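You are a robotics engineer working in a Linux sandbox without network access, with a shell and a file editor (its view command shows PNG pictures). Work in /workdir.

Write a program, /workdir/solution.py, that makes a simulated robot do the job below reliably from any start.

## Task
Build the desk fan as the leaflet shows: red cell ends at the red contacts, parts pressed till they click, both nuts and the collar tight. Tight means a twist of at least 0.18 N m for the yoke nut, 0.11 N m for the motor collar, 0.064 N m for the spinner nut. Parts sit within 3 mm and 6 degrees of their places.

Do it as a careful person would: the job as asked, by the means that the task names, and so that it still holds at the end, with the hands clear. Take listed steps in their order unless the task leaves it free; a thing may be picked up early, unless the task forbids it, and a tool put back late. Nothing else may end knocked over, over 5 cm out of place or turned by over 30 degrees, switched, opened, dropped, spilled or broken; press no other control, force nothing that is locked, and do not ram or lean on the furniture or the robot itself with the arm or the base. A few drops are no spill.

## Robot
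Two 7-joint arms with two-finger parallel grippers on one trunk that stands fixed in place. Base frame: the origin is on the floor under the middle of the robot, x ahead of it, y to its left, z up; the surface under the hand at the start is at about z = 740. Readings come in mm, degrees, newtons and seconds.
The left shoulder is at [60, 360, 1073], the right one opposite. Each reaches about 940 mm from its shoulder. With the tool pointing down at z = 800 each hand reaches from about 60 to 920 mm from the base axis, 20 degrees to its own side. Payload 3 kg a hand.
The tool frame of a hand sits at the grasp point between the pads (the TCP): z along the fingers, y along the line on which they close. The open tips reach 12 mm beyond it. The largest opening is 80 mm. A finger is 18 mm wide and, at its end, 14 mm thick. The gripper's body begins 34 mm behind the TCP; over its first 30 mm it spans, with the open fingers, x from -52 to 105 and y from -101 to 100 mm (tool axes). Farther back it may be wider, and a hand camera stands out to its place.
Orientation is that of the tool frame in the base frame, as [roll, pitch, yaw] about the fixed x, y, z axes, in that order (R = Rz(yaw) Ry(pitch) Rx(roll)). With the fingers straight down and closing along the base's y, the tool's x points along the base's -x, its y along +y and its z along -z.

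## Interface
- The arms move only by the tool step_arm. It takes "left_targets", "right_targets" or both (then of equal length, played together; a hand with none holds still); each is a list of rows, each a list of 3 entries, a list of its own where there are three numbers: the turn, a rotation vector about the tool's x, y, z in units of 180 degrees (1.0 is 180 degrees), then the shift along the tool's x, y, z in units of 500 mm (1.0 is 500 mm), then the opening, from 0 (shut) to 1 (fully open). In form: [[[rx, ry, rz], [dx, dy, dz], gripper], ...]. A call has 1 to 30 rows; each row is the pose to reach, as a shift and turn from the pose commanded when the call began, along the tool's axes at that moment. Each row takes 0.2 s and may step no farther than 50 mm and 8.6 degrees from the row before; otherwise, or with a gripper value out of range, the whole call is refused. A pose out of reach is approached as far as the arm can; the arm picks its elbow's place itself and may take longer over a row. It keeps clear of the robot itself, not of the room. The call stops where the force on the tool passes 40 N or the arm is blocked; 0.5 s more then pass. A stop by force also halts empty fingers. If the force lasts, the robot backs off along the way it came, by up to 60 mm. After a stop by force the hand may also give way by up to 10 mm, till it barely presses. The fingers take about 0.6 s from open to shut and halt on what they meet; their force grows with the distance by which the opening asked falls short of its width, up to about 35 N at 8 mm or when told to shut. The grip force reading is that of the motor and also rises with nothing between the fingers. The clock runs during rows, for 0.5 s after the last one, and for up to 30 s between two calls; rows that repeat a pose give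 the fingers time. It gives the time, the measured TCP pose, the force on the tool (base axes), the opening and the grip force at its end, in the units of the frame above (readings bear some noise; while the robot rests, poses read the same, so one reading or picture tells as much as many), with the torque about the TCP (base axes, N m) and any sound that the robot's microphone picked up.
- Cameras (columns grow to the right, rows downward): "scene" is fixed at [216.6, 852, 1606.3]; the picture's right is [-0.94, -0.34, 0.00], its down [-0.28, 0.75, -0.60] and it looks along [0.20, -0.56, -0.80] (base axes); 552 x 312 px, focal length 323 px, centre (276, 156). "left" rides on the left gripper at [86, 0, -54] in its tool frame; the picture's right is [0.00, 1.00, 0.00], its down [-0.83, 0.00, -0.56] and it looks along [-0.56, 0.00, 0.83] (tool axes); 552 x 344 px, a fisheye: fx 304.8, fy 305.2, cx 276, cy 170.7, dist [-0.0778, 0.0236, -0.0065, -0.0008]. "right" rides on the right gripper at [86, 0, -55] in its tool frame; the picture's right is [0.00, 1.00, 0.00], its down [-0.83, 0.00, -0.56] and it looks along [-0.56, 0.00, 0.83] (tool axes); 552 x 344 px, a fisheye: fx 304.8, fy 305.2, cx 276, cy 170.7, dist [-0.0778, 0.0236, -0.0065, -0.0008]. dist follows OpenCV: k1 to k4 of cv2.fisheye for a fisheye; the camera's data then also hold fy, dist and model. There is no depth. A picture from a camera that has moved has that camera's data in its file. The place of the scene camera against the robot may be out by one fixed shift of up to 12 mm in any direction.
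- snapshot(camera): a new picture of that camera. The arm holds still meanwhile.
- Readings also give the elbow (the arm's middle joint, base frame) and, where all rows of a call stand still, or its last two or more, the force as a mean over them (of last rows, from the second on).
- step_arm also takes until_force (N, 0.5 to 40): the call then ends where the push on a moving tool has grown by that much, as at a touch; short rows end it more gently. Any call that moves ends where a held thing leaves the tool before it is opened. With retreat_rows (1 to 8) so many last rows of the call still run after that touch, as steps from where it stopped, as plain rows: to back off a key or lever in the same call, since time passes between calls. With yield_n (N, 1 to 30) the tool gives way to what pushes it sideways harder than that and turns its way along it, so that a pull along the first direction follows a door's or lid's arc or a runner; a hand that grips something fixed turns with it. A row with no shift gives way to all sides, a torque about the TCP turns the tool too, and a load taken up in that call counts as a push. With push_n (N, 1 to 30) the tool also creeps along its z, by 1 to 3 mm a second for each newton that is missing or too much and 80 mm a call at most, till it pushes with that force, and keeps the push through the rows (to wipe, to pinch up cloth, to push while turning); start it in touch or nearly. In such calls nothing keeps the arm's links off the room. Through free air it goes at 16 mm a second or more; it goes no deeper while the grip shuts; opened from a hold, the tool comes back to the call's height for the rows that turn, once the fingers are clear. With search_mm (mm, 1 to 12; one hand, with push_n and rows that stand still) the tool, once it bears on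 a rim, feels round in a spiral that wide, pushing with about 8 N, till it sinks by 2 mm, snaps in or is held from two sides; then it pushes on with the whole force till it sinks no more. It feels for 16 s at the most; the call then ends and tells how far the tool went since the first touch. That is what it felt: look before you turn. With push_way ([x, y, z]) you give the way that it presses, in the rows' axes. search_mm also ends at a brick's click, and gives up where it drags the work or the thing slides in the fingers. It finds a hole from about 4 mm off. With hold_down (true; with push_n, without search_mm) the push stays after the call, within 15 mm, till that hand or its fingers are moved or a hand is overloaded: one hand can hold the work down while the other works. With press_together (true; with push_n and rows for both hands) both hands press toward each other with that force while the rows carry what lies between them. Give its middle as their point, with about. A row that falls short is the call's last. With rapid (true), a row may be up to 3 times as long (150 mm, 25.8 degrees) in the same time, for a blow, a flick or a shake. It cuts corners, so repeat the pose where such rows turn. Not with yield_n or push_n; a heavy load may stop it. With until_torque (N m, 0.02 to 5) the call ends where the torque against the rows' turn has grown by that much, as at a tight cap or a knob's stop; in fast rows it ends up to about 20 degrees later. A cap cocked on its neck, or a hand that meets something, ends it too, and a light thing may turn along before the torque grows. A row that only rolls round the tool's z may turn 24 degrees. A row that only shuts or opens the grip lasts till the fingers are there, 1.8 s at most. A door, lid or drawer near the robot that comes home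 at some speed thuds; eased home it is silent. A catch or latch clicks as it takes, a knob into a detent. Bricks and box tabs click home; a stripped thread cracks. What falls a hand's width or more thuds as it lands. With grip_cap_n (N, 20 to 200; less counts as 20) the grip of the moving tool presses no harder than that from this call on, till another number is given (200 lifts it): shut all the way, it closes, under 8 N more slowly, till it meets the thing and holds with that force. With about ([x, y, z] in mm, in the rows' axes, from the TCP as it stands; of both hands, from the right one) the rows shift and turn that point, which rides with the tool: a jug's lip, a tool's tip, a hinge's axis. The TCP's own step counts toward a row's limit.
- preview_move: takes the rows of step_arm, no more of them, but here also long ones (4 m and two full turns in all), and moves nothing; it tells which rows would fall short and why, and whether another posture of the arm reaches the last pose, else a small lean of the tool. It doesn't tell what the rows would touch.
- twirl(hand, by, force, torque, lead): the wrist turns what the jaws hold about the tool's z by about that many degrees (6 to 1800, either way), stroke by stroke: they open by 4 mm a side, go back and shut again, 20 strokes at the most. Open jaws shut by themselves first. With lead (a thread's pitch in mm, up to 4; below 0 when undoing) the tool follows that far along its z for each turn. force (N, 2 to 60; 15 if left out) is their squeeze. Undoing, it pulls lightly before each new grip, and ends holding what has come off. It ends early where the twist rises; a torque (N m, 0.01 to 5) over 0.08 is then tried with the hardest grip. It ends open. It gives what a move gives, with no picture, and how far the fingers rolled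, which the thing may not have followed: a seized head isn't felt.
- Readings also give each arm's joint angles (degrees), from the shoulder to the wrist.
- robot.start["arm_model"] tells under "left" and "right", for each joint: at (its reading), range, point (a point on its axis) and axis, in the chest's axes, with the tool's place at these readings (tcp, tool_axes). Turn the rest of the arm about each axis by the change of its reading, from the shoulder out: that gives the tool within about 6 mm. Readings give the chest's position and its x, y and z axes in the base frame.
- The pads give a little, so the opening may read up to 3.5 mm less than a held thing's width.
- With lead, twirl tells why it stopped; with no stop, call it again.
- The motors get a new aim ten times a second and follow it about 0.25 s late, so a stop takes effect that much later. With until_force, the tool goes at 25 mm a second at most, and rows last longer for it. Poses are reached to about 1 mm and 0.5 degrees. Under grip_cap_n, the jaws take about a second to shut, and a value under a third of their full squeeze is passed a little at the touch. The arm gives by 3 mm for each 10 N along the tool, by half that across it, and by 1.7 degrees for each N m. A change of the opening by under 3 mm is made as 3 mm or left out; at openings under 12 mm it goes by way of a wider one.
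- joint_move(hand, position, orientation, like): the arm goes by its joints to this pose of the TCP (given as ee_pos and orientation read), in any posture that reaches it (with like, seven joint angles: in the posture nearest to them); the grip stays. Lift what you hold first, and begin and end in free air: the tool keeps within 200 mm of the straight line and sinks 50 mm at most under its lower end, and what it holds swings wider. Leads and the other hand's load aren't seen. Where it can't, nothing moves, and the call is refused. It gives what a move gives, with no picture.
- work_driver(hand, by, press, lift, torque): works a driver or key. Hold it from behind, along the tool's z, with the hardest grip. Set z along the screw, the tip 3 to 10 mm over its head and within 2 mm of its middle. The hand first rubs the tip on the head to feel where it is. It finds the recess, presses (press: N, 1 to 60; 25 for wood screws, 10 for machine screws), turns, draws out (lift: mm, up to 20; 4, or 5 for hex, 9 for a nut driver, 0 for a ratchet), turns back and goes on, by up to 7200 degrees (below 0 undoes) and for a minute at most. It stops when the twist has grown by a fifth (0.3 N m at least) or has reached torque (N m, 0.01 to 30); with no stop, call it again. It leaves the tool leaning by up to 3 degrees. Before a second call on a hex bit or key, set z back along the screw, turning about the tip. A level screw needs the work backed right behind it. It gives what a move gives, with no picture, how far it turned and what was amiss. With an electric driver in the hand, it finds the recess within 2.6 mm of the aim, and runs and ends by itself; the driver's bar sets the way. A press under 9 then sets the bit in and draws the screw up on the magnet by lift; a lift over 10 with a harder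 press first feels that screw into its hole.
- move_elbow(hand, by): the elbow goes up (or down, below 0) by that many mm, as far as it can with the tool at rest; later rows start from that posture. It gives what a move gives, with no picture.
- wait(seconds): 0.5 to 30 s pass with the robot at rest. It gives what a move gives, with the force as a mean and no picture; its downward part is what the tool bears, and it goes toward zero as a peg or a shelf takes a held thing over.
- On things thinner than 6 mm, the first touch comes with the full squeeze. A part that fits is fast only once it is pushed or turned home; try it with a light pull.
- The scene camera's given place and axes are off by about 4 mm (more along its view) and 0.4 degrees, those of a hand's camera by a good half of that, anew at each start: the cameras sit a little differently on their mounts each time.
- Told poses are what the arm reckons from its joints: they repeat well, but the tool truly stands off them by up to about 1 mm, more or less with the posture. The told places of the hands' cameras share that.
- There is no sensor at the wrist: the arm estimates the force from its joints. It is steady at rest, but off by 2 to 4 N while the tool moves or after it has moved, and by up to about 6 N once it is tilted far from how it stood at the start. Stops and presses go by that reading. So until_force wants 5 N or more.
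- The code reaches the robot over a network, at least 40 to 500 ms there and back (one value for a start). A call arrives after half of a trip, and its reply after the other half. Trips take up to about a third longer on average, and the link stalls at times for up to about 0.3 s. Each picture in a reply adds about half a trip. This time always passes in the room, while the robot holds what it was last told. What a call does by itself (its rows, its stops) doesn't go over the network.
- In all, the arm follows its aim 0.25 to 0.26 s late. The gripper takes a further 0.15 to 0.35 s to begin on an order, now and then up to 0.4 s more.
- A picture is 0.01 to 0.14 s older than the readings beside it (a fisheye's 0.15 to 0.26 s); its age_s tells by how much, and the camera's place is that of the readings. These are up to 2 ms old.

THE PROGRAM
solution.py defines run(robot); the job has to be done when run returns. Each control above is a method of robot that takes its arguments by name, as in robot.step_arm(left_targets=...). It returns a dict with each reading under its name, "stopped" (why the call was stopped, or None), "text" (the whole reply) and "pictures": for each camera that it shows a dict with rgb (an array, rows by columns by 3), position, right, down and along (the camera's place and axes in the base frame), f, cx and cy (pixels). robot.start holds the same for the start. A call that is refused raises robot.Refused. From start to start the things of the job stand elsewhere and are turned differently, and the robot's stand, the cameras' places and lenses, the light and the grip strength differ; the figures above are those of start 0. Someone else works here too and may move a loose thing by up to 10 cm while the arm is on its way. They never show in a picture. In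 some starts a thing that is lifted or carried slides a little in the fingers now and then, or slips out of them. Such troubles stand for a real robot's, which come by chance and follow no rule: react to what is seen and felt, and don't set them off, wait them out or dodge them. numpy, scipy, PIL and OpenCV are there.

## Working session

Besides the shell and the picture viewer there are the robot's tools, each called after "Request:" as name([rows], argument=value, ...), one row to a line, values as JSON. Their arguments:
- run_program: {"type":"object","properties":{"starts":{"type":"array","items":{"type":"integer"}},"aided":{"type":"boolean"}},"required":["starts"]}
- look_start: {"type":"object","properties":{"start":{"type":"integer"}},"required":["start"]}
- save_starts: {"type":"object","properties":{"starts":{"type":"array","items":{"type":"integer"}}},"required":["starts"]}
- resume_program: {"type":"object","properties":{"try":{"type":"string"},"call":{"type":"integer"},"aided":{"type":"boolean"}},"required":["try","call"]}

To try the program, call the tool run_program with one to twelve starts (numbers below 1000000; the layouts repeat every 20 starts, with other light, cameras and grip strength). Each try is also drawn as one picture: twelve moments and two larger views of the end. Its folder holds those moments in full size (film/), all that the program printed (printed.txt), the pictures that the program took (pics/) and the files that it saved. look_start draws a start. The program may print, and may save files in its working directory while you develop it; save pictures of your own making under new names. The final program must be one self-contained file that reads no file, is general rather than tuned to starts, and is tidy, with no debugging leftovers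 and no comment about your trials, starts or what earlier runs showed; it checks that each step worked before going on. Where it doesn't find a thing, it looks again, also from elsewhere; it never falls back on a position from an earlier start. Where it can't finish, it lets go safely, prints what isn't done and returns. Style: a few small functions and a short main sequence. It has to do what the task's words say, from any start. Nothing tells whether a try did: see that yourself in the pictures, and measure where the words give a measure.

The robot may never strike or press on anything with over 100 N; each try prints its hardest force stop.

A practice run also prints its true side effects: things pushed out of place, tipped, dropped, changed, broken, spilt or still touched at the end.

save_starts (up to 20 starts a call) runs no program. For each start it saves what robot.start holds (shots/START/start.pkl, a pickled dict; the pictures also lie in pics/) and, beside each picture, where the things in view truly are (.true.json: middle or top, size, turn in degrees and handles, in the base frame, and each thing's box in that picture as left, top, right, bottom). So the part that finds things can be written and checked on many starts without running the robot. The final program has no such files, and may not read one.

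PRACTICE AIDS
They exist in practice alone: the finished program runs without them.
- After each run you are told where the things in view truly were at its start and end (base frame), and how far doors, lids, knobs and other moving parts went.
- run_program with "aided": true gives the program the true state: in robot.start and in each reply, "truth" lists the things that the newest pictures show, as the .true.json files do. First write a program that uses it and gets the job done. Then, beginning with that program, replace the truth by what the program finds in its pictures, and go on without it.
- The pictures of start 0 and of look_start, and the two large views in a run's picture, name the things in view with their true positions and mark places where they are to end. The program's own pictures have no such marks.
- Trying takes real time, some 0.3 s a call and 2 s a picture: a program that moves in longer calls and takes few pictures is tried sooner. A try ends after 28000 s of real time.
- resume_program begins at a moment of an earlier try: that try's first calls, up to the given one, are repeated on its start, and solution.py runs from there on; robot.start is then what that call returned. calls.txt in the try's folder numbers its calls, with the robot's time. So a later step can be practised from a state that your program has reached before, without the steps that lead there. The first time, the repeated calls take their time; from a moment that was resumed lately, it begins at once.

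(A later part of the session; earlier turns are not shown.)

```bash
cd /workdir; cat src/d_see.py src/e_parts.py
```

```text
# ---------------------------------------------------------------- pictures and shapes

MAT, TEAL, GREEN, BLUE, RED, YELLOW, ORANGE, CREAM, GREY, BLACK = (1 << k for k in range(10))
STEEL, NOT_MAT = CREAM | GREY | BLACK, 2 * BLACK - 1 - MAT


def name_paints(rgb):
    """The paint of each pixel, judged against the green mat."""
    red, green, blue = np.moveaxis(rgb + 1, -1, 0)
    greenish = (green > 1.25 * red) & (green > blue)
    mat = np.median(rgb[greenish], axis=0) + 1 if greenish.sum() > 2000 else np.array([50.0, 85.0, 78.0])
    greener, bluer = (green - red) / (mat[1] - mat[0]), (blue - green + mat[1] - mat[2]) / (mat[1] - mat[0])
    like = ((np.abs(greener - 1) < 0.4) & (np.abs(bluer) < 0.3)).astype(np.float32)
    greener *= (cv2.blur(like, (91, 91)) + 0.05) / (cv2.blur(like * greener, (91, 91)) + 0.05)
    warmth, hue = 1 - blue / red, (green - blue) / np.maximum(red - blue, 1)
    rules = {BLUE: (bluer > 0.5) & (blue > 1.3 * red), GREEN: (greener > 0.9) & (bluer < -0.55), TEAL: greener > 1.33, MAT: greener > 0.42,
             RED: (red > 1.25 * green) & (hue < 0.27), ORANGE: (warmth > 0.3) & (hue < 0.54), YELLOW: (warmth > 0.3) | (warmth > 0.15) & (hue > 0.9),
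             CREAM: green > 1.55 * mat[1], BLACK: green < 0.65 * mat[1]}
    return np.select(list(rules.values()), list(rules), GREY)


class View:
    """A picture of a hand's fisheye camera. load: the shape and pose of what the hand holds, if anything."""

    def __init__(self, picture, mount_error, load=()):
        self.rgb = picture["rgb"].astype(np.float32)
        self.smooth = cv2.GaussianBlur(self.rgb, (0, 0), 0.7)
        self.told = shift(*picture["position"])
        self.told[:3, :3] = Rotation.from_matrix(np.array([picture[k] for k in ("right", "down", "along")]).T).as_matrix()
        self.pose = self.told @ mount_error
        self.focal, self.centre = np.array([picture["f"], picture["fy"]]), np.array([picture["cx"], picture["cy"]]) - 0.5
        self.dist = picture["dist"]
        self.tool, self.width, self.load = picture["tool"], picture["width"], load

    @property
    def eye(self):
        return self.pose[:3, 3]

    def project(self, points):
        local = (points - self.eye) @ self.pose[:3, :3]
        off_axis = np.hypot(local[..., 0], local[..., 1]) + 1e-9
        angle = np.minimum(np.arctan2(off_axis, local[..., 2]), 1.3)
        bent = angle * np.polyval([*self.dist[::-1], 1], angle ** 2)
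        return self.centre + self.focal * local[..., :2] * (bent / off_axis)[..., None]

    def sees(self, points, margin=4):
        """Which points lie in the picture and not behind the fingers."""
        u, v = np.moveaxis(self.project(points), -1, 0)
        inside = (np.abs(u - 275.5) < 276 - margin) & (np.abs(v - 171.5) < 172 - margin) & (np.hypot(u - 276, v - 171) < 305)
        local, eye = apply(inv(self.tool), points), apply(inv(self.tool), self.eye)
        for solid in fingers(self.width) if np.any(inside & (v > 200)) else ():
            inside &= ~solid.hides(local, eye)
        return inside

    @cached_property
    def paint_map(self):
        return name_paints(self.smooth)

    def paints(self, points, offsets=None):
        """The paints seen at points; with offsets, for each of these small shifts along the table."""
        pixels = self.project(points)
        if offsets is not None:
            pixels = pixels + np.tensordot(offsets, [self.project(points + step) - pixels for step in np.eye(3)[:2]], 1)
        u, v = np.moveaxis(np.rint(pixels).astype(int), -1, 0)
        return self.paint_map[v.clip(0, 343), u.clip(0, 551)]

    def colours(self, pixels):
        flat = pixels.reshape(-1, 2).astype(np.float32)
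        grid = np.pad(flat, ((0, -len(flat) % 1000), (0, 0))).reshape(-1, 1000, 2)
        found = cv2.remap(self.smooth, grid, None, cv2.INTER_LINEAR, borderMode=cv2.BORDER_REPLICATE)
        return found.reshape(-1, 3)[:len(flat)].reshape(*pixels.shape[:-1], 3)


def spaced(low, high, step):
    return np.linspace(low, high, int(np.ceil((high - low) / step)) + 1)


def slab(start, way, low, high):
    """Where along rays a coordinate enters and leaves an interval."""
    way = np.where(np.abs(way) < 1e-9, 1e-9, way)
    a, b = (low - start) / way, (high - start) / way
    return np.minimum(a, b), np.maximum(a, b)


class Round:
    """A cylinder or tube along z. Its edges to look for: t(op), b(ottom), s(ides), i(nner top)."""

    def __init__(self, radius, bottom, top, edges="tbs", bore=0.0, at=(0.0, 0.0)):
        self.radius, self.bottom, self.top, self.edges, self.bore = radius, bottom, top, edges, bore
        self.at = np.array([*at, 0.0])

    def outline(self, eye):
        lines = []
        for mark, radius, z in (("t", self.radius, self.top), ("b", self.radius, self.bottom), ("i", self.bore, self.top)):
            if mark in self.edges or mark == "b" and "s" in self.edges and eye[2] < z:
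                a = np.linspace(0, 2 * np.pi, int(np.clip(radius * 4, 12, 140)), endpoint=False)
                ring = np.c_[np.cos(a), np.sin(a), 0 * a]
                lines.append((self.at + radius * ring + z * UP, np.cross(UP, ring)))
        if "s" in self.edges:
            x, y, _ = eye - self.at
            z = np.linspace(self.bottom, self.top, int((self.top - self.bottom) / 1.5) + 3)[1:-1, None]
            for side in (-1, 1) if np.hypot(x, y) > self.radius else ():
                a = np.arctan2(y, x) + side * np.arccos(self.radius / np.hypot(x, y))
                lines.append((self.at + self.radius * np.array([np.cos(a), np.sin(a), 0]) + z * UP, UP + 0 * z))
        return lines

    def hides(self, points, eye):
        start, way = points - self.at, eye - points

        def within(radius):
            a, b = (way[..., :2] ** 2).sum(-1) + 1e-9, (start[..., :2] * way[..., :2]).sum(-1)
            half = np.sqrt(np.maximum(b * b - a * ((start[..., :2] ** 2).sum(-1) - radius ** 2), 0))
            return (-b - half) / a, (-b + half) / a

        (enter, leave), (near, far) = slab(start[..., 2], way[..., 2], self.bottom + 0.1, self.top - 0.1), within(self.radius - 0.1)
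        enter, leave = np.maximum(np.maximum(enter, near), 0), np.minimum(np.minimum(leave, far), 1)
        near, far = within(self.bore + 0.1 if self.bore else 0)
        return (enter < leave) & ~((near <= enter) & (leave <= far))

    def distance(self, points):
        out = np.linalg.norm((points - self.at)[:, :2], axis=1)
        radial = np.maximum(out - self.radius, self.bore - out if self.bore else -np.inf)
        return np.maximum(radial, np.maximum(self.bottom - points[:, 2], points[:, 2] - self.top))

    def surface(self, step):
        rings = [(r, z) for r in spaced(self.bore, self.radius, step) for z in spaced(self.bottom, self.top, step)
                 if r in (self.bore, self.radius) or z in (self.bottom, self.top)]
        return self.at + [(r * np.cos(a), r * np.sin(a), z) for r, z in rings for a in spaced(0, 2 * np.pi, step / max(r, 1.5 * step))]


class Block:
    """A box. Its edges to look for: those along x, y and z; with t, those of the top alone."""

    def __init__(self, x, y, z, edges="xyz"):
        self.low, self.high = np.sort([x, y, z]).T.astype(float)
        self.edges = edges

    def outline(self, eye):
        lines = []
        for axis in (k for k in range(3) if "xyz"[k] in self.edges):
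            count = int(np.clip((self.high - self.low)[axis] / 1.5, 1, 30)) + 2
            for corner in range(4):
                points = np.tile(np.where(np.roll([0, corner & 1, corner >> 1], axis), self.high, self.low), (count - 2, 1))
                points[:, axis] = np.linspace(self.low[axis], self.high[axis], count)[1:-1]
                if "t" not in self.edges or axis == 2 or points[0, 2] == self.high[2]:
                    lines.append((points, np.eye(3)[axis] + 0 * points))
        return lines

    def hides(self, points, eye):
        enter, leave = slab(points, eye - points, self.low + 0.1, self.high - 0.1)
        return np.maximum(enter.max(-1), 0) < np.minimum(leave.min(-1), 1)

    def distance(self, points):
        return np.maximum(self.low - points, points - self.high).max(1)

    def surface(self, step):
        grid = np.stack(np.meshgrid(*(spaced(a, b, step) for a, b in zip(self.low, self.high))), -1).reshape(-1, 3)
        return grid[self.distance(grid) > -1e-6]


def fingers(width):
    """What the fingers hide from the camera, in the tool frame."""
    inner = width / 2
    return [Block(x, side * np.array(y), z) for side in (-1, 1) for x, y, z in (
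        ((-10, 10), (inner - 0.5, inner + 16), (-12, 13)), ((-12, 12), (inner + 3, inner + 30), (-40, -9)))]


def finger_edges(width):
    """The clear edges on the camera's side of the fingers, in the tool frame."""
    lines = ((8.1, -3.5), (8.1, 7.0)), ((12.95, -3.5), (12.95, 7.0)), ((9.3, 8.65), (11.8, 8.65))
    points, tangents = [], []
    for side in (-1, 1):
        for line in lines:
            a, b = (np.array([10.85, side * (width / 2 + y), z]) for y, z in line)
            points.append(np.linspace(a, b, 16))
            tangents.append(np.tile((b - a) / np.linalg.norm(b - a), (16, 1)))
    return np.vstack(points), np.vstack(tangents)


def shown(view, points, items):
    """Which points a view shows in spite of some shapes, given with their poses."""
    seen = view.sees(points)
    for shape, pose in [*items, *view.load]:
        local, eye = apply(inv(pose), points), apply(inv(pose), view.eye)
        for solid in shape:
            seen &= ~solid.hides(local, eye)
    return seen


def visible_edges(shape, pose, view, others=()):
    """Points on a shape's edges that the view shows, and their directions, in the shape's frame."""
    eye = apply(inv(pose), view.eye)
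    points, tangents = (np.vstack(column) for column in zip(*[line for solid in shape for line in solid.outline(eye)]))
    seen = shown(view, apply(pose, points), [(shape, pose), *others])
    return points[seen], tangents[seen]


def painted(paint, *solids):
    """Gives solids their paint, and some points at which to look for it."""
    for solid in solids:
        points = solid.surface(np.ptp(solid.surface(8), axis=0).max() / 13)
        solid.paint, solid.marks = paint, points[np.random.default_rng(0).permutation(len(points))[:150]]
    return list(solids)


def paint_share(items, views, others=(), offsets=None):
    """How far the solids in view show their paints."""
    solids = [(solid, pose) for shape, pose in items for solid in shape]
    points = np.vstack([apply(pose, solid.marks) for solid, pose in solids])
    owner = np.repeat(np.arange(len(solids)), [len(solid.marks) for solid, _ in solids])
    wanted, right, count = np.array([solid.paint for solid, _ in solids])[owner], 0, 0
    for view in views:
        seen = np.flatnonzero(shown(view, points, [*items, *others]))
        seen = seen[::1 + len(seen) // 400]
        owns = np.eye(len(solids), dtype=np.float32)[owner[seen]]
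        count += owns.sum(0)
        right += (view.paints(points[seen], offsets) & wanted[seen] > 0) @ owns
    return (np.sum(right / (count + 3), axis=-1) + 0.01) / (np.sum(count / (count + 3)) + 0.02)


def across(view, points, tangents):
    """The pixels of edge points, and the unit steps along and across their edges."""
    pixels = view.project(points)
    along = view.project(points + 0.1 * tangents) - pixels
    along /= np.linalg.norm(along, axis=-1, keepdims=True) + 1e-9
    return pixels, along, along[..., ::-1] * [1, -1]


def find_edges(view, points, tangents, reach):
    """For each edge point, how many pixels aside the picture has an edge, and how clear that one is."""
    pixels, along, normal = across(view, points, tangents)
    steps = np.arange(-reach - 1.5, reach + 1.6, 0.5)
    profile = sum(view.colours((pixels + k * along)[:, None] + steps[:, None] * normal[:, None]) for k in (-1, 0, 1)) / 3
    slope = np.linalg.norm(profile[:, 4:] - profile[:, :-4], axis=2) / 2
    peaks = np.where((slope[:, 1:-1] >= slope[:, :-2]) & (slope[:, 1:-1] > slope[:, 2:]), slope[:, 1:-1], 0)
    best = np.argmax(np.sqrt(peaks) * np.exp(-0.5 * (steps[3:-3] / reach) ** 2), axis=1)
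    left, top, right = (slope[np.arange(len(best)), best + k] for k in range(3))
    offset = steps[best + 3] + 0.25 * (left - right) / np.minimum(left - 2 * top + right, -1e-6)
    clear = np.clip((peaks.max(1) > 0) * (top - 1.5) / 8, 0, 1)
    return np.clip(offset, -reach - 1, reach + 1), clear, normal


def edge_equations(view, pose, points, tangents, reach, pivot):
    """A row for each edge point: its pixels' change with the pivot's six motions and the camera's six,
    then the change that the picture asks for, then its weight."""
    points = apply(pose, points)
    offset, clear, normal = find_edges(view, points, tangents @ pose[:3, :3].T, reach)
    pull = np.stack([((view.project(points + e) - view.project(points - e)) * normal).sum(1) for e in np.eye(3) / 2], 1)
    moved, seen_from = (np.c_[pull @ frame[:3, :3], np.radians(np.cross(points - frame[:3, 3], pull)) @ frame[:3, :3]]
                        for frame in (pivot, view.pose))
    return np.c_[moved, -seen_from, offset, clear]


def fit(items, views, freedom, others=(), pivot=None, reaches=(6, 4, 3, 2, 2), mount_freedom=0.0):
    """Moves shapes, given with their poses, as one body onto the edges in the views.

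    freedom: how far it may be off along and about the pivot's axes. With mount_freedom, the camera's place
    on the hand is found as well. Returns the motion and the share of the edges that are there."""
    pivot = shift(*items[0][1][:3, 3]) if pivot is None else pivot
    spread = np.maximum(np.r_[freedom, np.broadcast_to(mount_freedom, 6)], 1e-3)
    motion, total, share = np.eye(4), np.zeros(12), 0.5
    edges = [(view, pose, *visible_edges(shape, pose, view, [*items[:k], *items[k + 1:], *others]))
             for view in views for k, (shape, pose) in enumerate(items)]
    for reach in reaches:
        table = [edge_equations(view, motion @ pose, points, tangents, reach, motion @ pivot)
                 for view, pose, points, tangents in edges if len(points)]
        for view in views if np.any(mount_freedom) else ():
            table.append(edge_equations(view, view.tool, *finger_edges(view.width), reach, pivot) * (np.arange(14) >= 6))
        if not table:
            break
        table = np.vstack(table)
        rows, offsets, weights, step = table[:, :12], table[:, 12], table[:, 13], np.zeros(12)
        for scale in (reach, reach / 2, reach / 4, reach / 4):
            trust = weights / (1 + ((offsets - rows @ step) / scale) ** 2) ** 2
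            step = np.linalg.solve(rows.T @ (rows * trust[:, None]) + np.diag(spread ** -2.0),
                                   rows.T @ (trust * offsets) - total / spread ** 2)
        total += step
        share = (2 + np.sum((np.abs(offsets - rows @ step) < 1.0) * np.minimum(1, 3 * weights))) / (4 + len(weights))
        motion = motion @ pivot @ shift(*step[:3]) @ turn(*step[3:6]) @ inv(pivot)
        for view in views if np.any(mount_freedom) else ():
            view.pose = view.pose @ shift(*step[6:9]) @ turn(*step[9:])
    return motion, share


# ---------------------------------------------------------------- the parts (mm, z = 0 where they stand)

ANY_YAW, ALONG_Y, ALONG_X = tuple(range(0, 360, 15)), (0, 180), (90, 270)
SIDES, TILTS = (-1, 1), (0, 15, -15, 30, -30, 45)

# The twist that is tight, the thread's length and turns, and the push that keeps the foot from turning along.
Thread = namedtuple("Thread", "twist length turns push")
# For a part that can topple: the grip along x for tipping it, the rim that only one of its ends shows,
# the turns about x in which it can rest, and how many of these are likely without a fall.
Side = namedtuple("Side", "point width rim tilts usual", defaults=(None, (0, 90, 180), 1))


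class Part:
    """A part, and what the leaflet says about it.

    onto, seat: the part that takes it, and its pose in that part's frame. entry: how far above its seat it
    begins to engage. grips: point, width and tool yaws. spins: the turns about z that make no difference.
    press: the hardest push with which it is to be clicked home. short: the fingers leave it so far above
    its seat, and their tips press it. beds: the heights at which the axis of a rod may lie."""

    def __init__(self, name, shape, onto=None, seat=np.eye(4), entry=0.0, grips=(), spins=ANY_YAW,
                 press=0, short=0.0, thread=None, side=None, beds=(), grain=3.5):
        self.name, self.shape, self.onto, self.seat, self.entry = name, shape, onto, seat, entry
        self.grips, self.spins, self.press, self.short, self.thread = grips, spins, press, short, thread
        self.side, self.beds, self.tilts = side, beds, TILTS[:1] if thread else TILTS
        self.hangs = any(np.hypot(*point[:2]) > 40 for point, _, _ in grips)
        self.cloud = np.vstack([solid.surface(grain) for solid in shape])
        self.pose, self.riders = None, []
        self.fast, self.tumbled, self.turned = False, False, 0.0

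    @property
    def item(self):
        return self.shape, self.pose

    @property
    def home(self):
        return self.onto.pose @ self.seat

    def items(self, pose):
        """Its shape at a pose, with the shapes of all that is mounted on it."""
        return [(self.shape, pose)] + [(rider.shape, pose @ inv(self.pose) @ rider.pose) for rider in self.riders]

    def points(self):
        return np.vstack([apply(part.pose, part.cloud) for part in (self, *self.riders)])

    def move_to(self, pose):
        for rider in self.riders:
            rider.pose = pose @ inv(self.pose) @ rider.pose
        self.pose = pose

    def stage(self, pose):
        """0 where it stands, 1 on its side, 2 upside down."""
        return int(lean(pose) + 45) // 90 if self.side else 0

    def rested(self, pose):
        """The same pose, but just touching the table."""
        return raised(pose, TABLE - apply(pose, self.cloud)[:, 2].min())

    def attitudes(self):
        """The ways in which it may rest on the table, but for its place and yaw."""
        if self.beds:
            return [shift(z=TABLE + bed) @ turn(x=-90) for bed in self.beds]
        tilts = self.side.tilts[:None if self.tumbled else self.side.usual] if self.side else (0,)
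        return [self.rested(turn(x=tilt)) for tilt in tilts]

    def rests(self):
        """The ways in which it may rest on the table, in small steps of yaw."""
        step = 6 if self.cloud[:, 0].max() > 60 and self.spins != ANY_YAW else 15
        return [turn(z=yaw) @ attitude for attitude in self.attitudes()
                for yaw in range(0, 360 // len(self.spins) if abs(attitude[2, 2]) > 0.9 else 360, step)]

    def nearest_rest(self, pose):
        rests = [shift(*pose[:2, 3]) @ turn(z=heading(pose)) @ attitude for attitude in self.attitudes()]
        return min(rests, key=lambda rest: apart(rest, pose) + angle_between(rest, pose))

    def is_aloft(self):
        """Whether it lies on something else than the table."""
        rest = self.nearest_rest(self.pose)
        return apart(rest, self.pose) > 3.5 or angle_between(rest, self.pose) > 8

    def settle(self):
        if not self.is_aloft():
            self.move_to(self.nearest_rest(self.pose))


def make_parts():
    """The foot, then the other parts in the leaflet's order."""
    def ring(radius, z=0):
        return Round(radius, z, z, "t")

    def contacts(y):
        return (Block((29 * s, 41.1 * s), (y - 0.7, y + 0.7), (4.2, 18.7)) for s in SIDES)

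    foot = Part("foot", painted(CREAM, Round(68.1, 3.9, 10.8, "tb", 62.4), Round(65, 10.8, 13.8, "i", 62.4), Round(64, 0, 4.2, ""))
                + painted(STEEL, Round(8.85, 4.2, 37), Round(3.9, 37, 58, "s"), *contacts(-30.3))
                + painted(RED | ORANGE, *contacts(38.2)), grips=[((0, 0, 33), 17.7, ANY_YAW)], spins=(0,))
    board = Part("board", painted(GREY | CREAM, Block((13.1, 24.9), (-5.9, 5.9), (1.6, 11.7)), Round(2.4, 11.7, 26.5, "ts", at=(19, 0)))
                 + painted(GREY | BLACK, Block((-24.9, -13.1), (-5.9, 5.9), (1.6, 11.7)), Round(1.2, 11.7, 27.2, "s", at=(-19, 0)))
                 + painted(BLUE, Block((-27, 27), (-7.9, 7.9), (0, 1.6))),
                 foot, shift(0, -44.1, 9.2), 6, [((0, 0, 18), 50, ALONG_X)], (0,), press=30,
                 side=Side((0, 0, 13), 53.6, None, (0, 101, -101), 3))
    cells = [Part("cell", painted(GREEN, Round(9.2, -32.4, 21.5)) + painted(RED, Round(9.2, 21.5, 32.4)),
                  foot, shift(35 * s, 4, 14.7) @ turn(x=-90), 7, [((0, -13, 0), 65, ALONG_Y)], (0,),
                  press=30, short=5, beds=(13.5, 9.2)) for s in SIDES]
    weight = Part("weight", painted(STEEL, Round(18.4, 0, 19.8, "tbsi", 9.7)), foot, shift(z=4.6), 53,
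                  [((0, 0, 22), 36.8, ANY_YAW)], side=Side((0, 0, 15), 36.8, None, (0, 90)))
    cover = Part("cover", painted(CREAM, Round(68.2, 0, 15.3, "tb"), Block((-13.3, 13.3), (-13.3, 13.3), (15.3, 28.4)))
                 + painted(STEEL | MAT, Round(9.8, 15.3, 28.41, "t"))
                 + painted(BLACK | GREY | MAT, *(Round(4.1, 14, 15.51, "t", at=(19.1 * s, -44.3)) for s in SIDES)),
                 foot, shift(z=11.9), 32, [((0, 0, 30.2), 26.6, ALONG_X + ALONG_Y)], (0,), press=30)
    button = Part("button", painted(TEAL, Round(6.5, 0, 8.2, "ts")), board, shift(-19, 0, 21.7), 8,
                  [((0, 0, 14), 13, ANY_YAW)], press=30, side=Side((0, 5.5, 8), 13, ring(2.1)))
    knob = Part("knob", painted(YELLOW, Round(10.4, 0, 12.5, "ts")), board, shift(19, 0, 21.3), 8,
                [((0, 0, 14.5), 21, ANY_YAW)], press=30, side=Side((0, 3, 11), 21, ring(3.9)))
    yoke = Part("yoke", painted(TEAL, *(solid for s in SIDES for solid in (
        Block((-21.2, 21.2), (14.2 * s, 21.2 * s), (0, 11.2)), Block((14.2 * s, 21.2 * s), (-14.2, 14.2), (0, 11.2), "y"),
        Block((21.2 * s, 78 * s), (-12.2, 12.2), (0, 11.2), "x"), Block((78 * s, 86 * s), (-12.1, 12.1), (0, 73.5)),
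        *(Block((78 * s, 86 * s), (5.45 * t, 12.1 * t), (73.5, 96.5)) for t in SIDES)))),
        cover, shift(z=17), 14, [((82 * s, 0, 68), 24.2, (90 - 90 * s,)) for s in SIDES], (0, 180),
        side=Side((82, 0, 60), 8, None, (0, 96)))
    nut = Part("yoke nut", painted(STEEL, Round(19.7, 0, 17.8, "tb")), foot, shift(z=41.6), 17,
               [((0, 0, 21), 40, ANY_YAW)], thread=Thread(0.18, 7.0, 6.2, 14), side=Side((0, 0, 14), 40, ring(4.1)))
    drum = Part("drum", painted(CREAM | GREY, Round(70.1, 14.8, 69, "tbi", 67.7), Round(20.6, 0, 21.5, "ti", 16.65), Round(62, 0, 10, ""),
                                *(Block((70.1 * s, 86.3 * s), (-5.2, 5.2), (38.8, 49.2)) for s in SIDES)),
                yoke, shift(z=36), 24, [((0, 69 * s, 62), 2.5, ALONG_Y) for s in SIDES], (0, 180), press=30)
    caps = [Part("cap", painted(STEEL, Block((-15.4, 15.4), (-7.2, 7.2), (0, 14)), Block((-14.9, 14.9), (-6.7, 6.7), (14, 22.3))),
                 yoke, shift(82 * s, 0, 85.5) @ turn(z=90), 14, [((0, 0, 18), 31, ALONG_X)], (0, 180), press=18,
                 side=Side((0, 0, 16), 31, Block((-12.2, 12.2), (-4.2, 4.2), (0, 0), "xy"), usual=2)) for s in SIDES]
    motor = Part("motor", painted(STEEL, Round(16, 0, 28), Round(16.01, 9.3, 21.3, "tb"), Round(2.4, 34, 65, "s"))
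                 + painted(YELLOW | ORANGE, Round(7, 28, 34, "ts")), drum, shift(z=3.5), 19,
                 [((0, 0, 34), 32, ANY_YAW)], press=30, side=Side((0, 0, 18), 32, None, (0, 90), 2))
    collar = Part("collar", painted(STEEL, Round(25.1, 0, 21, "tbi", 9.2)), drum, shift(z=14), 9,
                  [((0, 0, 25.5), 51, ANY_YAW)], thread=Thread(0.11, 4.2, 3.1, 11), side=Side((0, 0, 14), 51, ring(22)))
    rotor = Part("rotor", painted(TEAL, Round(16.65, 0, 24, "ti", 3.1)) + painted(TEAL | MAT, Round(60, 2, 15, "", 16.65)),
                 motor, shift(z=34), 31, [((0, 0, 29), 33.3, ANY_YAW)])
    spinner = Part("spinner nut", painted(ORANGE, Round(11.3, 0, 12, "ts")), motor, shift(z=58), 8,
                   [((0, 0, 16.5), 23, ANY_YAW)], thread=Thread(0.064, 6.5, 6.2, 8), side=Side((0, 3, 11), 23, ring(3.2)))
    guard = Part("guard", painted(CREAM, Round(70.1, 4, 7.4, "t", 63.8), Round(66, 0, 8.7, "i", 63.8), Round(20.95, 8, 20.7, "ti", 13.6))
                 + painted(STEEL | MAT, Round(63.8, 0, 7.4, "")), drum, shift(z=65), 6, [((0, 0, 27), 41.6, ANY_YAW)], press=30)
    badge = Part("badge", painted(YELLOW, Round(12.7, 0, 9.5, "ts"), Round(11, 9.5, 12, "t")),
                 guard, shift(z=17), 6, [((0, 0, 15.5), 25, ANY_YAW)], press=30, short=4, side=Side((0, 2, 10), 25, ring(10.9, 12)))
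    return [foot, board, *cells, weight, cover, button, knob, yoke, nut, drum, *caps, motor, collar, rotor, spinner, guard, badge]


def make_fixtures():
    """The leaflet's stand and the cells' tray."""
    return [Part("leaflet", painted(STEEL, Block((0, 1), (-210, 210), (0, 297)), Block((1, 110), (-208, 208), (70, 250), "")), grain=12),
            Part("tray", painted(STEEL, Block((-42, 42), (-24, 24), (0, 9), "")))]


CAMERA, GAZE = np.array([86.0, 0.0, -54.5]), np.array([-0.563, 0.0, 0.827])
HAND_BODY = [Block((-20, 20), (-102, 102), (-100, -34.5), ""), Block((-46, 46), (-46, 46), (-170, -100), ""),
             Block((-55, -27), (-20, 20), (-100, -43.5), ""), Block((20, 100), (-20, 20), (-102, -66), ""),
             Block((72, 99), (-20, 20), (-66, -47), ""), Block((72, 109), (-20, 20), (-85, -56), "")]


def finger_shape(opening):
    inner = opening / 2
    return [Block((-x, x), (s * inner, s * (inner + y)), z, "") for s in SIDES for x, y, z in (
        (9, 14.5, (2, 12)), (10, 19, (-10, 2)), (11, 27, (-35, -10)))]


WIDE_HAND = HAND_BODY + [Block((-9, 9), (-60, 60), (-35, 12), "")]
```

```bash
cd /workdir; ls runs | tail -30; cat lg.sh dt.sh mk.sh; cat full.py; for s in 73 75 76 77 78 79 80 81 82 83 86 91; do echo "== $s"; grep -h Setback runs/039_start$s/printed.txt | cut -c10-70 | tr '\n' ';' ; echo; done
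```

```text
034_start53
035_start53
036_start46
036_start53
037_start60
037_start61
037_start62
037_start63
037_start64
037_start65
038_start66
038_start67
038_start68
038_start69
038_start70
038_start71
038_start72
038_start74
039_start73
039_start75
039_start76
039_start77
039_start78
039_start79
039_start80
039_start81
039_start82
039_start83
039_start86
039_start91
#!/bin/bash
# lg.sh run_start [grep pattern]
sed 's/ moved / /; s/share //; s/\[ */[/g; s/  */ /g; s/np.float64//g; s/-0\. /0 /g; s/-0\.\]/0]/g; s/ T \[[^]]*\]//; s/step_arm //; s/(left hand)//' runs/$(printf %03d $((10#${1%_*})))_start${1#*_}/log.txt | cut -c1-${W:-220} | grep -E "${2:-.}"
#!/bin/bash
# dt.sh RUN_START from to
awk -v a=$2 -v b=$3 '$1>=a && $1<=b' runs/$(printf %03d $((10#${1%_*})))_start${1#*_}/detail.txt | sed "s/step_arm //; s/ (left hand)//; s/, / /g; s/'until_force': /u/; s/'push_n': /p/; s/'stopped': //; s/'//g" | cut -c1-${W:-170}
#!/bin/bash
# mk.sh main.py [state.pkl]
export LC_ALL=C; cd /workdir; cat src/[a-y]*_*.py devbench.py devrun.py $1 > solution.py
if [ -n "$2" ]; then echo "STATE='$(base64 -w0 $2)'" >> solution.py; else echo "STATE=None" >> solution.py; fi
python3 -m py_compile solution.py
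def probe(b,part):
    h=b.left
    if part.name=='yoke':
        start,a=stroke_window(b,h,b.named('yoke nut')[0]);tool=at_height(start@turn(z=a/2),part.pose[2,3]+11.2+12);op=36
    else:
        tool=min((part.pose@shift(z=36)@turn(z=y)@DOWN for y in ANY_YAW),key=h.chain.strain);op=12
    b.travel(h,raised(tool,50),op);h.lower(raised(tool,-2),7);h.clicks=0;log(' PROBE touch',part.name,h.pose[2,3]-tool[2,3],h.force)
    for f in (15,30): h.push(f);log(' PROBE',f,h.pose[2,3]-tool[2,3],h.force,h.clicks)
    h.rise(70);confirm(b,part);truth(part.name)
def run(robot):
    b=begin(robot,STATE)
    import re
    m=re.search(r'start(\d+)',os.getcwd());k=int(m.group(1)) if m else 1
    try:
        if not STATE:
            insist(b,find_all);insist(b,calibrate,b.right,b.named('guard','cover','foot'));insist(b,calibrate,b.left,b.named('foot'));insist(b,find_all)
        for part in b.parts[1:]:
            if part not in b.foot.riders or (part.thread or part.press) and not part.fast:
                insist(b,mount,part)
                if k in (73,77,81) and part.name in('yoke','rotor'):
                    with suppress(Trouble): probe(b,part)
        save_state(b,'done')
    except Trouble as t: print('Not done from',part.name if 'part' in dir() else 'start',t)
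    except Exception: log(traceback.format_exc());print('crash')
    for step in (let_go, lambda bench: bench.park(bench.left)):
        with suppress(Trouble, robot.Refused): step(b)
    finish()
== 73
the foot is not where it should be;the foot is not where it should be;the foot is not where it should be;the fingers missed the yoke nut;the fingers missed the yoke nut;the foot is not where it should be;the foot is not where it should be;
== 75
the yoke does not go in;the foot is not where it should be;the foot is not where it should be;the foot is not where it should be;the foot is not where it should be;the fingers missed the yoke nut;the fingers missed the yoke nut;the fingers missed the yoke nut;
== 76
the button is not where it should be;the foot is not where it should be;the motor does not go in;
== 77
the foot is not where it should be;the motor does not go in;the motor does not go in;the collar slipped out of the fingers;the collar is not where it should be;the spinner nut slipped out of the fingers;the fingers missed the spinner nut;the spinner nut is not on its seat;the spinner nut is not where it should be;the spinner nut is not where it should be;the spinner nut is not where it should be;the spinner nut is not where it should be;
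== 78
the foot is not where it should be;the yoke does not go in;the foot is not where it should be;the foot is not where it should be;the drum is not where it should be;the motor does not go in;the motor does not go in;
== 79
the fingers met something on their way to the yoke nut;the fingers missed the yoke nut;the foot is not where it should be;the foot is not where it should be;the foot is not where it should be;the foot is not where it should be;the foot is not where it should be;
== 80
the fingers met something on their way to the badge;
== 81
the foot is not where it should be;the foot is not where it should be;the foot is not where it should be;the fingers missed the yoke nut;the fingers missed the yoke nut;the foot is not where it should be;the foot is not where it should be;
== 82
the foot is not where it should be;the foot is not where it should be;the foot is not where it should be;the foot is not where it should be;the fingers missed the yoke nut;the fingers missed the yoke nut;the foot is not where it should be;the foot is not where it should be;the foot is not where it should be;
== 83
the foot is not where it should be;the foot is not where it should be;the drum is not where it should be;the motor does not go in;the fingers missed the spinner nut;the spinner nut is not on its seat;the spinner nut is not where it should be;the spinner nut is not where it should be;the spinner nut is not where it should be;the spinner nut is not where it should be;the spinner nut is not where it should be;
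== 86
the button does not go in;the yoke is not where it should be;the yoke is not where it should be;the yoke is not where it should be;the yoke is not where it should be;the motor slipped out of the fingers;there is no room to look;there is no room to look;there is no room to look;there is no room to look;the motor is not where it should be;the fingers missed the motor;
== 91
the foot is not where it should be;the foot is not where it should be;the motor slipped out of the fingers;the motor slipped out of the fingers;the motor does not go in;the motor does not go in;
```

View /workdir/v/a.png

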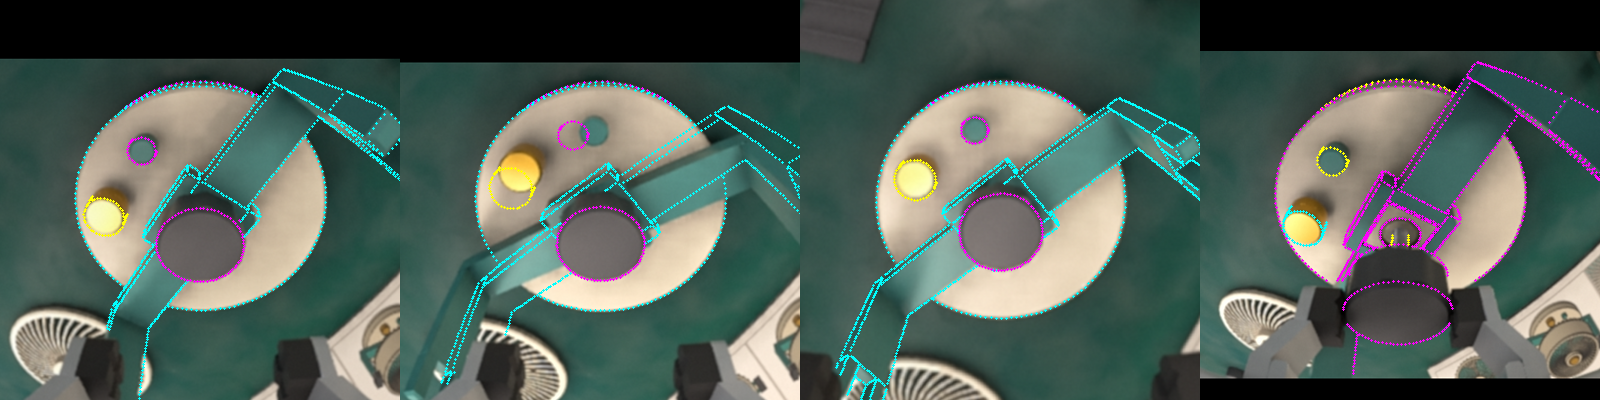

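```bash
cd /workdir; cat show.py; cat devbench.py | head -120; cat tt.py
```

```text
# show.py run n:size[:part] ... -> v/a.png ; overlays the fitted poses
from dev import *
import sys
run=glob.glob(f'runs/{int(sys.argv[1].split("_")[0]):03d}_start'+(sys.argv[1].split('_')[1] if '_' in sys.argv[1] else '*'))[0]
META,FITS=pickle.load(open(run+'/meta.pkl','rb'));parts=make_parts()
def getview(n):
    m=META[n];return View(dict(m,rgb=cv2.imread(f'{run}/p{n:04d}.png')[:,:,::-1]),m['mount'],[(parts[m['held'][0]].shape,m['tool']@m['held'][1])] if m['held'][0] else [])
if __name__=='__main__':
  ims=[]
  for a in sys.argv[2:]:
    a=a.split(':');n=int(a[0]);v=getview(n);m=META[n]
    if len(a)==1: ims.append(v.rgb.astype(np.uint8));continue
    it={k:P for nn,L,sh in FITS if nn==n for k,P in L}
    c=v.tool[:3,3]+v.tool[:3,2]*10
    if len(a)>2 and a[2] not in('','-'):
        k=[i for i,p in enumerate(parts) if p.name.startswith(a[2].rstrip('2'))][-1 if a[2][-1]=='2' else 0];P=it.get(k,m['parts'][k][1]);c=apply(P,parts[k].cloud.mean(0))
    ims.append(overlay(v,[] if a[-1]=='-' else [(parts[k].shape,P) for k,P in it.items()],c,float(a[1]),400))
  sheet(ims,min(4 if ims[0].shape[1]==400 else 3,len(ims)),'v/a.png')
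# dev only: truth -> poses
TRUTH={'desk fan foot':'foot','steel weight':'weight','teal yoke':'yoke','teal rotor':'rotor','green cell':'cell','control board':'board','foot cover':'cover','teal button':'button','speed knob':'knob','yoke nut':'yoke nut','fan drum':'drum','pivot cap':'cap','fan motor':'motor','motor collar':'collar','spinner nut':'spinner nut','fan guard':'guard','hub cap':'badge'}
def truth_poses(part,t):
    c=t['centre'];H=part.cloud[:,2].max()
    if part.name=='cell': return [shift(*c)@turn(z=t['yaw'])@turn(x=-90)]
    if part.lying and t['tilt']>45:
        off=0 if part.name=='board' else 90
        return [part.rested(shift(*c)@turn(z=t['yaw']+off+k)@turn(x=s*part.lying[0])@shift(z=-H/2)) for s,k in (((1,0),(-1,0)) if part.name=='board' else ((1,0),))]
    return [shift(c[0],c[1],TABLE)@turn(z=t['yaw']+(90 if part.name=='cap' else 0))]
def set_truth(bench,things):
    for name in set(t['name'] for t in things):
        ts=[t for t in things if t['name']==name];ps=[p for p in bench.parts if p.name==TRUTH.get(name,'badge')]
        for p,t in zip(ps,ts): p.pose=truth_poses(p,t)[0]
import sys,glob,re
for f in sorted(glob.glob(f'runs/{int(sys.argv[1]):03d}_*/log.txt')):
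    cur=None;rows={};
    for l in open(f):
        m=re.match(r'== state before (.*) call',l)
        if m: cur=m[1]
        m=re.match(r'\s+height (\S+) (\S+)',l)
        if m: h,t=float(m[1]),float(m[2])
        m=re.search(r"truth \[\('foot', \[.*?\], (\S+), \d+\)(?:, \('[a-z ]+', \[(.*?)\], (\S+),)?",l)
        if m and cur in('yoke nut','collar','spinner nut') and 'h' in dir(): rows.setdefault(cur,[]).append((t,h,float(m[1])))
    for k,R in rows.items():
        j=next((i for i in range(1,len(R)) if abs((R[i][2]-R[i-1][2]+180)%360-180)>3.5),len(R)-1)
        print(f.split('start')[1][:3].strip('/'),k,'n',len(R),'|',' '.join(f'{t:.2f}:{h:.1f}:{(y-R[i-1+max(j-2,0)][2]+180)%360-180:.0f}' for i,(t,h,y) in enumerate(R[max(j-2,0):j+4])),'| end',R[-1][:2])
```

```bash
cd /workdir; cat devrun.py; cat src/ea_find.py
```

```text
# ================= dev harness
import pickle,os,time,traceback
np.set_printoptions(precision=1,suppress=True,linewidth=200)
LOG=open('log.txt','w',buffering=1)
DETAIL=open('detail.txt','w',buffering=1)
def log(*a): print(*[f'{x:.2f}' if isinstance(x,float) else x for x in a],file=LOG)
class Spy:
    def __init__(s,robot,n=0): s.r=robot;s.start=robot.start;s.Refused=robot.Refused;s.n=n;s.truth={};s.clock=0;s.note(robot.start);s.verbose=False
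    def note(s,rep):
        s.fresh=rep.get('truth',[]);names=set(t['name'] for t in rep.get('truth',[]))
        for n in names: s.truth[n]=[t for t in rep['truth'] if t['name']==n]
    def __getattr__(s,k):
        def f(**kw):
            rep=getattr(s.r,k)(**kw);s.n+=1;s.note(rep);s.clock=rep.get('clock',s.clock)
            extra={a:b for a,b in rep.items() if not a.startswith(('left_','right_','chest','left joints','right joints','stops so')) and a not in('text','pictures','truth','clock','arm_model','taken') and b is not None and not a.startswith('stopped in')}
            if 'stopped' in extra: extra['stopped']=extra['stopped'][11:].split('; the comm')[0].replace('the force on the tool changed by as much as was asked','touch')
            for sd in('left','right'):
                if (sd+'_targets' in kw or kw.get('hand')==sd) and sd+'_ee_pos' in rep:
                    print(s.n,s.clock,k,sd[0],len(kw.get(sd+'_targets',[])),{a:b for a,b in kw.items() if 'targets' not in a and a not in('push_way','hand','like','position','orientation')} or '',rep[sd+'_ee_pos'],rep[sd+'_orientation'],'F',rep[sd+'_ft_force'],'T',rep[sd+'_torque'],'w',rep[sd+'_gripper_width'],rep[sd+'_gripper_force'],extra or '',file=DETAIL)
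            if extra.get('stopped','').endswith('touch') and len(extra)==1: extra=None
            if extra: log('   #',s.n,k,extra)
            return rep
        return f
def overlay(view,items,centre,size,out=400,others=()):
    c=view.project(np.array(centre,float));h=size/2*305/np.linalg.norm(view.eye-centre);s=out/(2*h)
    M=np.array([[s,0,out/2-s*c[0]],[0,s,out/2-s*c[1]]])
    im=cv2.warpAffine(view.rgb,M,(out,out),flags=cv2.INTER_CUBIC).clip(0,255).astype(np.uint8)
    for k,(shape,pose) in enumerate(items):
        P,_=visible_edges(shape,pose,view,[it for j,it in enumerate(items) if j!=k]+list(others))
        for u in (view.project(apply(pose,P))*s+M[:,2]):
            cv2.circle(im,(int(round(u[0])),int(round(u[1]))),1,[(255,0,255),(255,255,0),(0,255,255)][k%3],-1)
    return im
_fit=fit;FITS=[]
_look=Hand.look
def look(self):
    p=self.listen(self.robot.snapshot(camera=self.side))['pictures'][self.side];p=dict(p,tool=self.pose,width=self.width)
    v=View(p,self.mount_error,self.load());v.n=SPY.n;v.meta={k:x for k,x in p.items() if k!='rgb'};v.meta['mount']=self.mount_error;v.meta['side']=self.side
    v.meta['parts']=[(q.name,q.pose,q in BENCH.foot.riders) for q in BENCH.parts];v.meta['held']=(self.held and BENCH.parts.index(self.held),self.hold)
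    v.meta['truth']=SPY.fresh
    META[SPY.n]=v.meta;cv2.imwrite(f'p{SPY.n:04d}.png',p['rgb'][:,:,::-1])
    return v
Hand.look=look;META={}
_measure=measure
def measure(bench,part,views,freedom,*a,**o):
    import sys
    who=sys._getframe(1).f_code.co_name;b=part.pose;t=time.time()
    least=a[0] if a else o.pop('least',0);keep=[(p,p.pose) for p in (part,*part.riders)]
    sh=_measure(bench,part,views,freedom,0,*a[1:],**o);d=part.pose
    pv=o.get('pivot');pv=shift(*b[:3,3]) if pv is None else pv;m=inv(pv)@d@inv(b)@pv
    log('  fit',who,views[0].n,part.name,len(part.riders) or '','share',float(sh),'moved',m[:3,3],rotvec(m),f'z{part.rested(d)[2,3]-d[2,3]:+.1f}' if freedom[2] and who in('pick','inspect','follow_foot','line_up') and part is not bench.left.held else '',f'{time.time()-t:.0f}s' if time.time()-t>3 else '',err(part,views[-1]))
    for v in views: FITS.append((v.n,[(bench.parts.index(p),p.pose) for p in (part,*part.riders)],sh))
    if sh<least*.9**bench.setbacks:
        for p,q in keep: p.pose=q
        raise Trouble(f"the {part.name} is not where it should be")
    return sh
def centre(part,pose=None):
    c=(part.cloud.min(0)+part.cloud.max(0))/2;return apply(part.pose if pose is None else pose,c)
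def err(part,view):
    ts=[t for t in view.meta['truth'] if TRUTH.get(t['name'])==part.name]
    if not ts: return ''
    c=centre(part);t=min(ts,key=lambda t:np.linalg.norm(c-t['centre']))
    return f"err {c-t['centre']}"+(f" y{wrap(heading(part.pose)-t['yaw'],90):.1f}" if part.spins!=ANY_YAW else '')+(f" tilt{t['tilt']}" if t['tilt'] else '')
_print=print
def print(*a,**k):
    if not k: log('!!',*a)
    _print(*a,**k)
_fetch,_pick,_mount=fetch,pick,mount
def pick(b,part,move,*a):
    tl=lambda T:round(np.degrees(np.arcsin(T[2,0])))
    log(' pick',part.name,move.hand.side,'tilt',tl(move.pick),tl(move.goal@inv(move.source)@move.pick),'stage',part.stage(move.source),'home' if move.home else move.goal[:2,3]);_pick(b,part,move,*a);log('   width',move.hand.width)
def mount(b,part):
    save_state(b,'before '+part.name)
    try: _mount(b,part)
    except Trouble: log(traceback.format_exc().splitlines()[-7:-1:2] if 0 else '');raise
HK=('aim','opening','mount_error','hold','held_width','clicks','pose','joints','width','force','torque')
def save_state(bench,name):
    ix=lambda p:p and bench.parts.index(p)
    st=dict(n=SPY.n,start={k:v for k,v in START.items() if k!='pictures'},parts=[p.pose for p in bench.parts],fast=[(p.fast,p.tumbled,p.turned) for p in bench.parts],riders=[ix(p) for p in bench.foot.riders],fix=[f.pose for f in bench.fixtures],spots=bench.spots,
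      surveys=bench.surveys,hands=[({k:getattr(h,k) for k in HK},ix(h.held),h in bench.parked) for h in bench.hands])
    pickle.dump(st,open(f'state{SPY.n}.pkl','wb'));log('== state',name,'call',SPY.n,'t',float(SPY.clock))
    pickle.dump((META,FITS),open('meta.pkl','wb'))
def restore(b,st):
    for p,a in zip(b.parts,st['parts']): p.pose=a
    for p,a in zip(b.parts,st['fast']): p.fast,p.tumbled,p.turned=a if isinstance(a,tuple) else (a,False,0)
    b.foot.riders=[b.parts[k] for k in st['riders']]
    for f,a in zip(b.fixtures,st['fix']): f.pose=a
    b.spots,b.surveys=st['spots'],st['surveys']
    for h,(d,held,parked) in zip(b.hands,st['hands']):
        h.__dict__.update(d);h.held=held and b.parts[held]
        if parked: b.parked.add(h)
def begin(robot,state=None):
    global SPY,BENCH,START
    st=state and pickle.loads(__import__('base64').b64decode(state))
    SPY=Spy(robot,st['n'] if st else 0)
    if st: SPY.start=st['start']
    START=SPY.start;BENCH=b=Bench(SPY)
    if st: restore(b,st)
    return b
def finish():
    pickle.dump((META,FITS),open('meta.pkl','wb'));log('end call',SPY.n,'t',float(SPY.clock))
def tell(hand,goal,what=''):
    e=(hand.pose-goal)[:3,3];log('  ',what,'off',e,'rot',rotvec(hand.pose@inv(goal)),'F',hand.force,'T',np.round(hand.torque*100),'w',hand.width)

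def truth(*names):
    log('   truth',[(TRUTH.get(n,n),t['centre'],t['yaw'],t['tilt']) for n,ts in SPY.truth.items() if TRUTH.get(n) in names for t in ts])


# ---------------------------------------------------------------- finding things

class Plan:
    """The table from above, in squares of 2 mm, as some views agree on it."""

    def __init__(self, views):
        self.views, self.area = views, True
        self.grid = np.stack(np.meshgrid(np.arange(130, 960, 2.0), np.arange(-490, 840, 2.0), TABLE + 6), -1)[:, :, 0]
        points = self.grid.reshape(-1, 3)
        self.paints, self.weights = np.zeros((2, len(views), len(points)), np.float32)
        for view, paints, weights in zip(views, self.paints, self.weights):
            slant = np.linalg.norm(points[:, :2] - view.eye[:2], axis=1) / (view.eye[2] - TABLE)
            near = np.flatnonzero(slant < 1.3)
            near = near[view.sees(points[near])]
            paints[near], weights[near] = view.paints(points[near]), np.exp(-(slant[near] / 0.6) ** 2)
        self.paints, self.weights = self.paints.astype(np.int16), self.weights / (self.weights.sum(0) + 1e-9)

    def bound(self, leaflet):
        """Leaves out what is beyond the mat or behind the leaflet."""
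        labels, _ = ndimage.label(ndimage.binary_opening(self.share(MAT) > 0.6, iterations=3))
        mat = cv2.findNonZero(np.uint8(labels == 1 + np.bincount(labels.ravel())[1:].argmax()))
        x, y, _ = np.moveaxis(apply(turn(z=-heading(leaflet)), self.grid - leaflet[:3, 3]), -1, 0)
        mat = cv2.fillConvexPoly(np.zeros(x.shape, np.uint8), cv2.convexHull(mat), 1)
        return ndimage.binary_erosion(mat, iterations=4) & ((x < -6) | (np.abs(y) > 220))

    def share(self, paint):
        return (self.weights * (self.paints & paint > 0)).sum(0).reshape(self.grid.shape[:2])

    def patches(self, paint):
        """The points of each patch of a paint, without the faint rim that tall things cast."""
        paint, level = (paint | STEEL, 0.65) if paint & STEEL else (paint, 0.3)
        share = self.share(paint)
        labels, _ = ndimage.label(ndimage.binary_closing((share > level) & self.area, iterations=2))
        for k, box in enumerate(ndimage.find_objects(labels)):
            inside = np.where(labels[box] == k + 1, share[box], 0)
            if np.count_nonzero(inside) >= 6 and ndimage.binary_erosion(inside, np.ones((2, 2))).any():
                yield self.grid[box][inside > 0.7 * inside.max()]

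    def best_views(self, point, radius, count=3):
        """The views that show a round place best."""
        ring = point + Round(radius, 0, 0).surface(radius / 2)
        merit = [view.sees(ring).mean() ** 3 / np.linalg.norm(view.eye - point) ** 2 for view in self.views]
        return [self.views[k] for k in np.argsort(merit)[::-1][:count] if merit[k] > 0.3 * max(merit)]


def span(points):
    """The middle and the diameter of the circle round some points, seen from above."""
    middle, radius = cv2.minEnclosingCircle(cv2.convexHull(points[:, :2].astype(np.float32)))
    return np.array(middle), 2 * radius


def judge(items, views, turns):
    """Fits shapes onto each view from a rough start. Returns how like them the thing is, and their motion."""
    scores, motions = [], []
    for view in views:
        motion, edges = fit(items, [view], (6, 6, 0, 0, 0, 6 * turns), reaches=(8, 5, 3, 2))
        scores.append(edges * paint_share([(shape, motion @ pose) for shape, pose in items], [view]))
        motions.append(motion)
    return np.mean(scores), motions[np.argmax(scores)]


def likeliest(part, poses, views, reach, count=8):
    """Slides a part round each of the poses. Returns the few at which it shows its paints best."""
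    offsets = np.stack(np.meshgrid(*[spaced(-reach, reach, max(1.5, reach / 10))] * 2), -1)
    shares = [cv2.GaussianBlur(paint_share(part.items(pose), views, offsets=offsets), (3, 3), 0.6) for pose in poses if views]
    order = np.argsort([-share.max() for share in shares])[:count]
    return [shift(*offsets.reshape(-1, 2)[shares[k].argmax()]) @ poses[k] for k in order if shares[k].max() > 0.15]


def recognise(part, plan, last_seen):
    """How like the part each fitting patch is, and each place where it was last seen, with its pose there."""
    for pose in last_seen:
        middle, size = span(apply(pose, part.cloud))
        views = plan.best_views(np.r_[middle, TABLE], size / 2 + 5)
        if views:
            score, motion = judge(part.items(pose), views, len(part.rests()) > 1)
            yield score, motion @ pose
    first = part.shape[0].paint
    for paint, key in ((first, np.vstack([solid.marks for solid in part.shape[:2] if solid.paint == first])), (NOT_MAT, part.cloud)):
        rests = [(rest, *span(apply(rest, key))) for rest in part.rests()]
        for middle, size in map(span, plan.patches(paint)):
            starts = [shift(*(middle - at)) @ rest for rest, at, expected in rests if 0.7 * expected - 5 < size < 1.3 * expected + 8]
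            views = plan.best_views(np.r_[middle, TABLE], size / 2 + 5)
            starts = likeliest(part, starts, views[:2], 42 if part.cloud[:, 2].max() > 66 else 6)
            tried = [(*judge(part.items(start), views[:1], len(rests) > 1), start) for start in starts]
            if tried:
                _, motion, start = max(tried, key=lambda entry: entry[0])
                score, last = judge(part.items(motion @ start), views, len(rests) > 1)
                yield score, last @ motion @ start


def identify(parts, plan):
    """Shares out the patches among parts. Returns the pose of each part that is found."""
    places, entries = [], {}
    for part in {part.name: part for part in parts}.values():
        last_seen = [twin.pose for twin in parts if twin.name == part.name and twin.pose is not None]
        for score, pose in recognise(part, plan, last_seen):
            middle = span(apply(pose, part.cloud))[0]
            if not any(np.linalg.norm(middle - place) < 22 for place in places):
                places.append(middle)
            key = part.name, np.linalg.norm(middle - np.array(places), axis=1).argmin()
            entries[key] = max(entries.get(key, (0, None)), (score, pose), key=lambda entry: entry[0])
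    scores = np.array([[entries.get((part.name, k), [0])[0] for k in range(len(places))] for part in parts])
    return {parts[n]: entries[parts[n].name, k][1] for n, k in zip(*linear_sum_assignment(scores, maximize=True)) if scores[n, k] > 0.22}


def find_leaflet(plan):
    """The leaflet's pose, by the straight edge on which it stands."""
    bare, best = plan.share(MAT).astype(np.float32), (-np.inf, None)
    for yaw in np.arange(-30, 31, 1.5):
        x, y, _ = np.moveaxis(apply(turn(z=-yaw), np.stack(np.meshgrid(*[np.arange(-240, 241, 2)] * 2, 0), -1)[:, :, 0]), -1, 0)
        inside, before = (x > 0) & (x < 16) & (np.abs(y) < 210), (x > -16) & (x < 16) & (np.abs(y) < 226)
        match = cv2.filter2D(1 - 2 * bare, -1, np.float32(2.0 * inside - before), borderType=cv2.BORDER_CONSTANT)
        match[:, plan.grid[0, :, 0] < 450] = match[:, plan.grid[0, :, 0] > 930] = 0
        best = max(best, (match.max(), shift(*plan.grid.reshape(-1, 3)[match.argmax(), :2], TABLE) @ turn(z=yaw)), key=lambda entry: entry[0])
    return best[1] @ turn(y=30)
```

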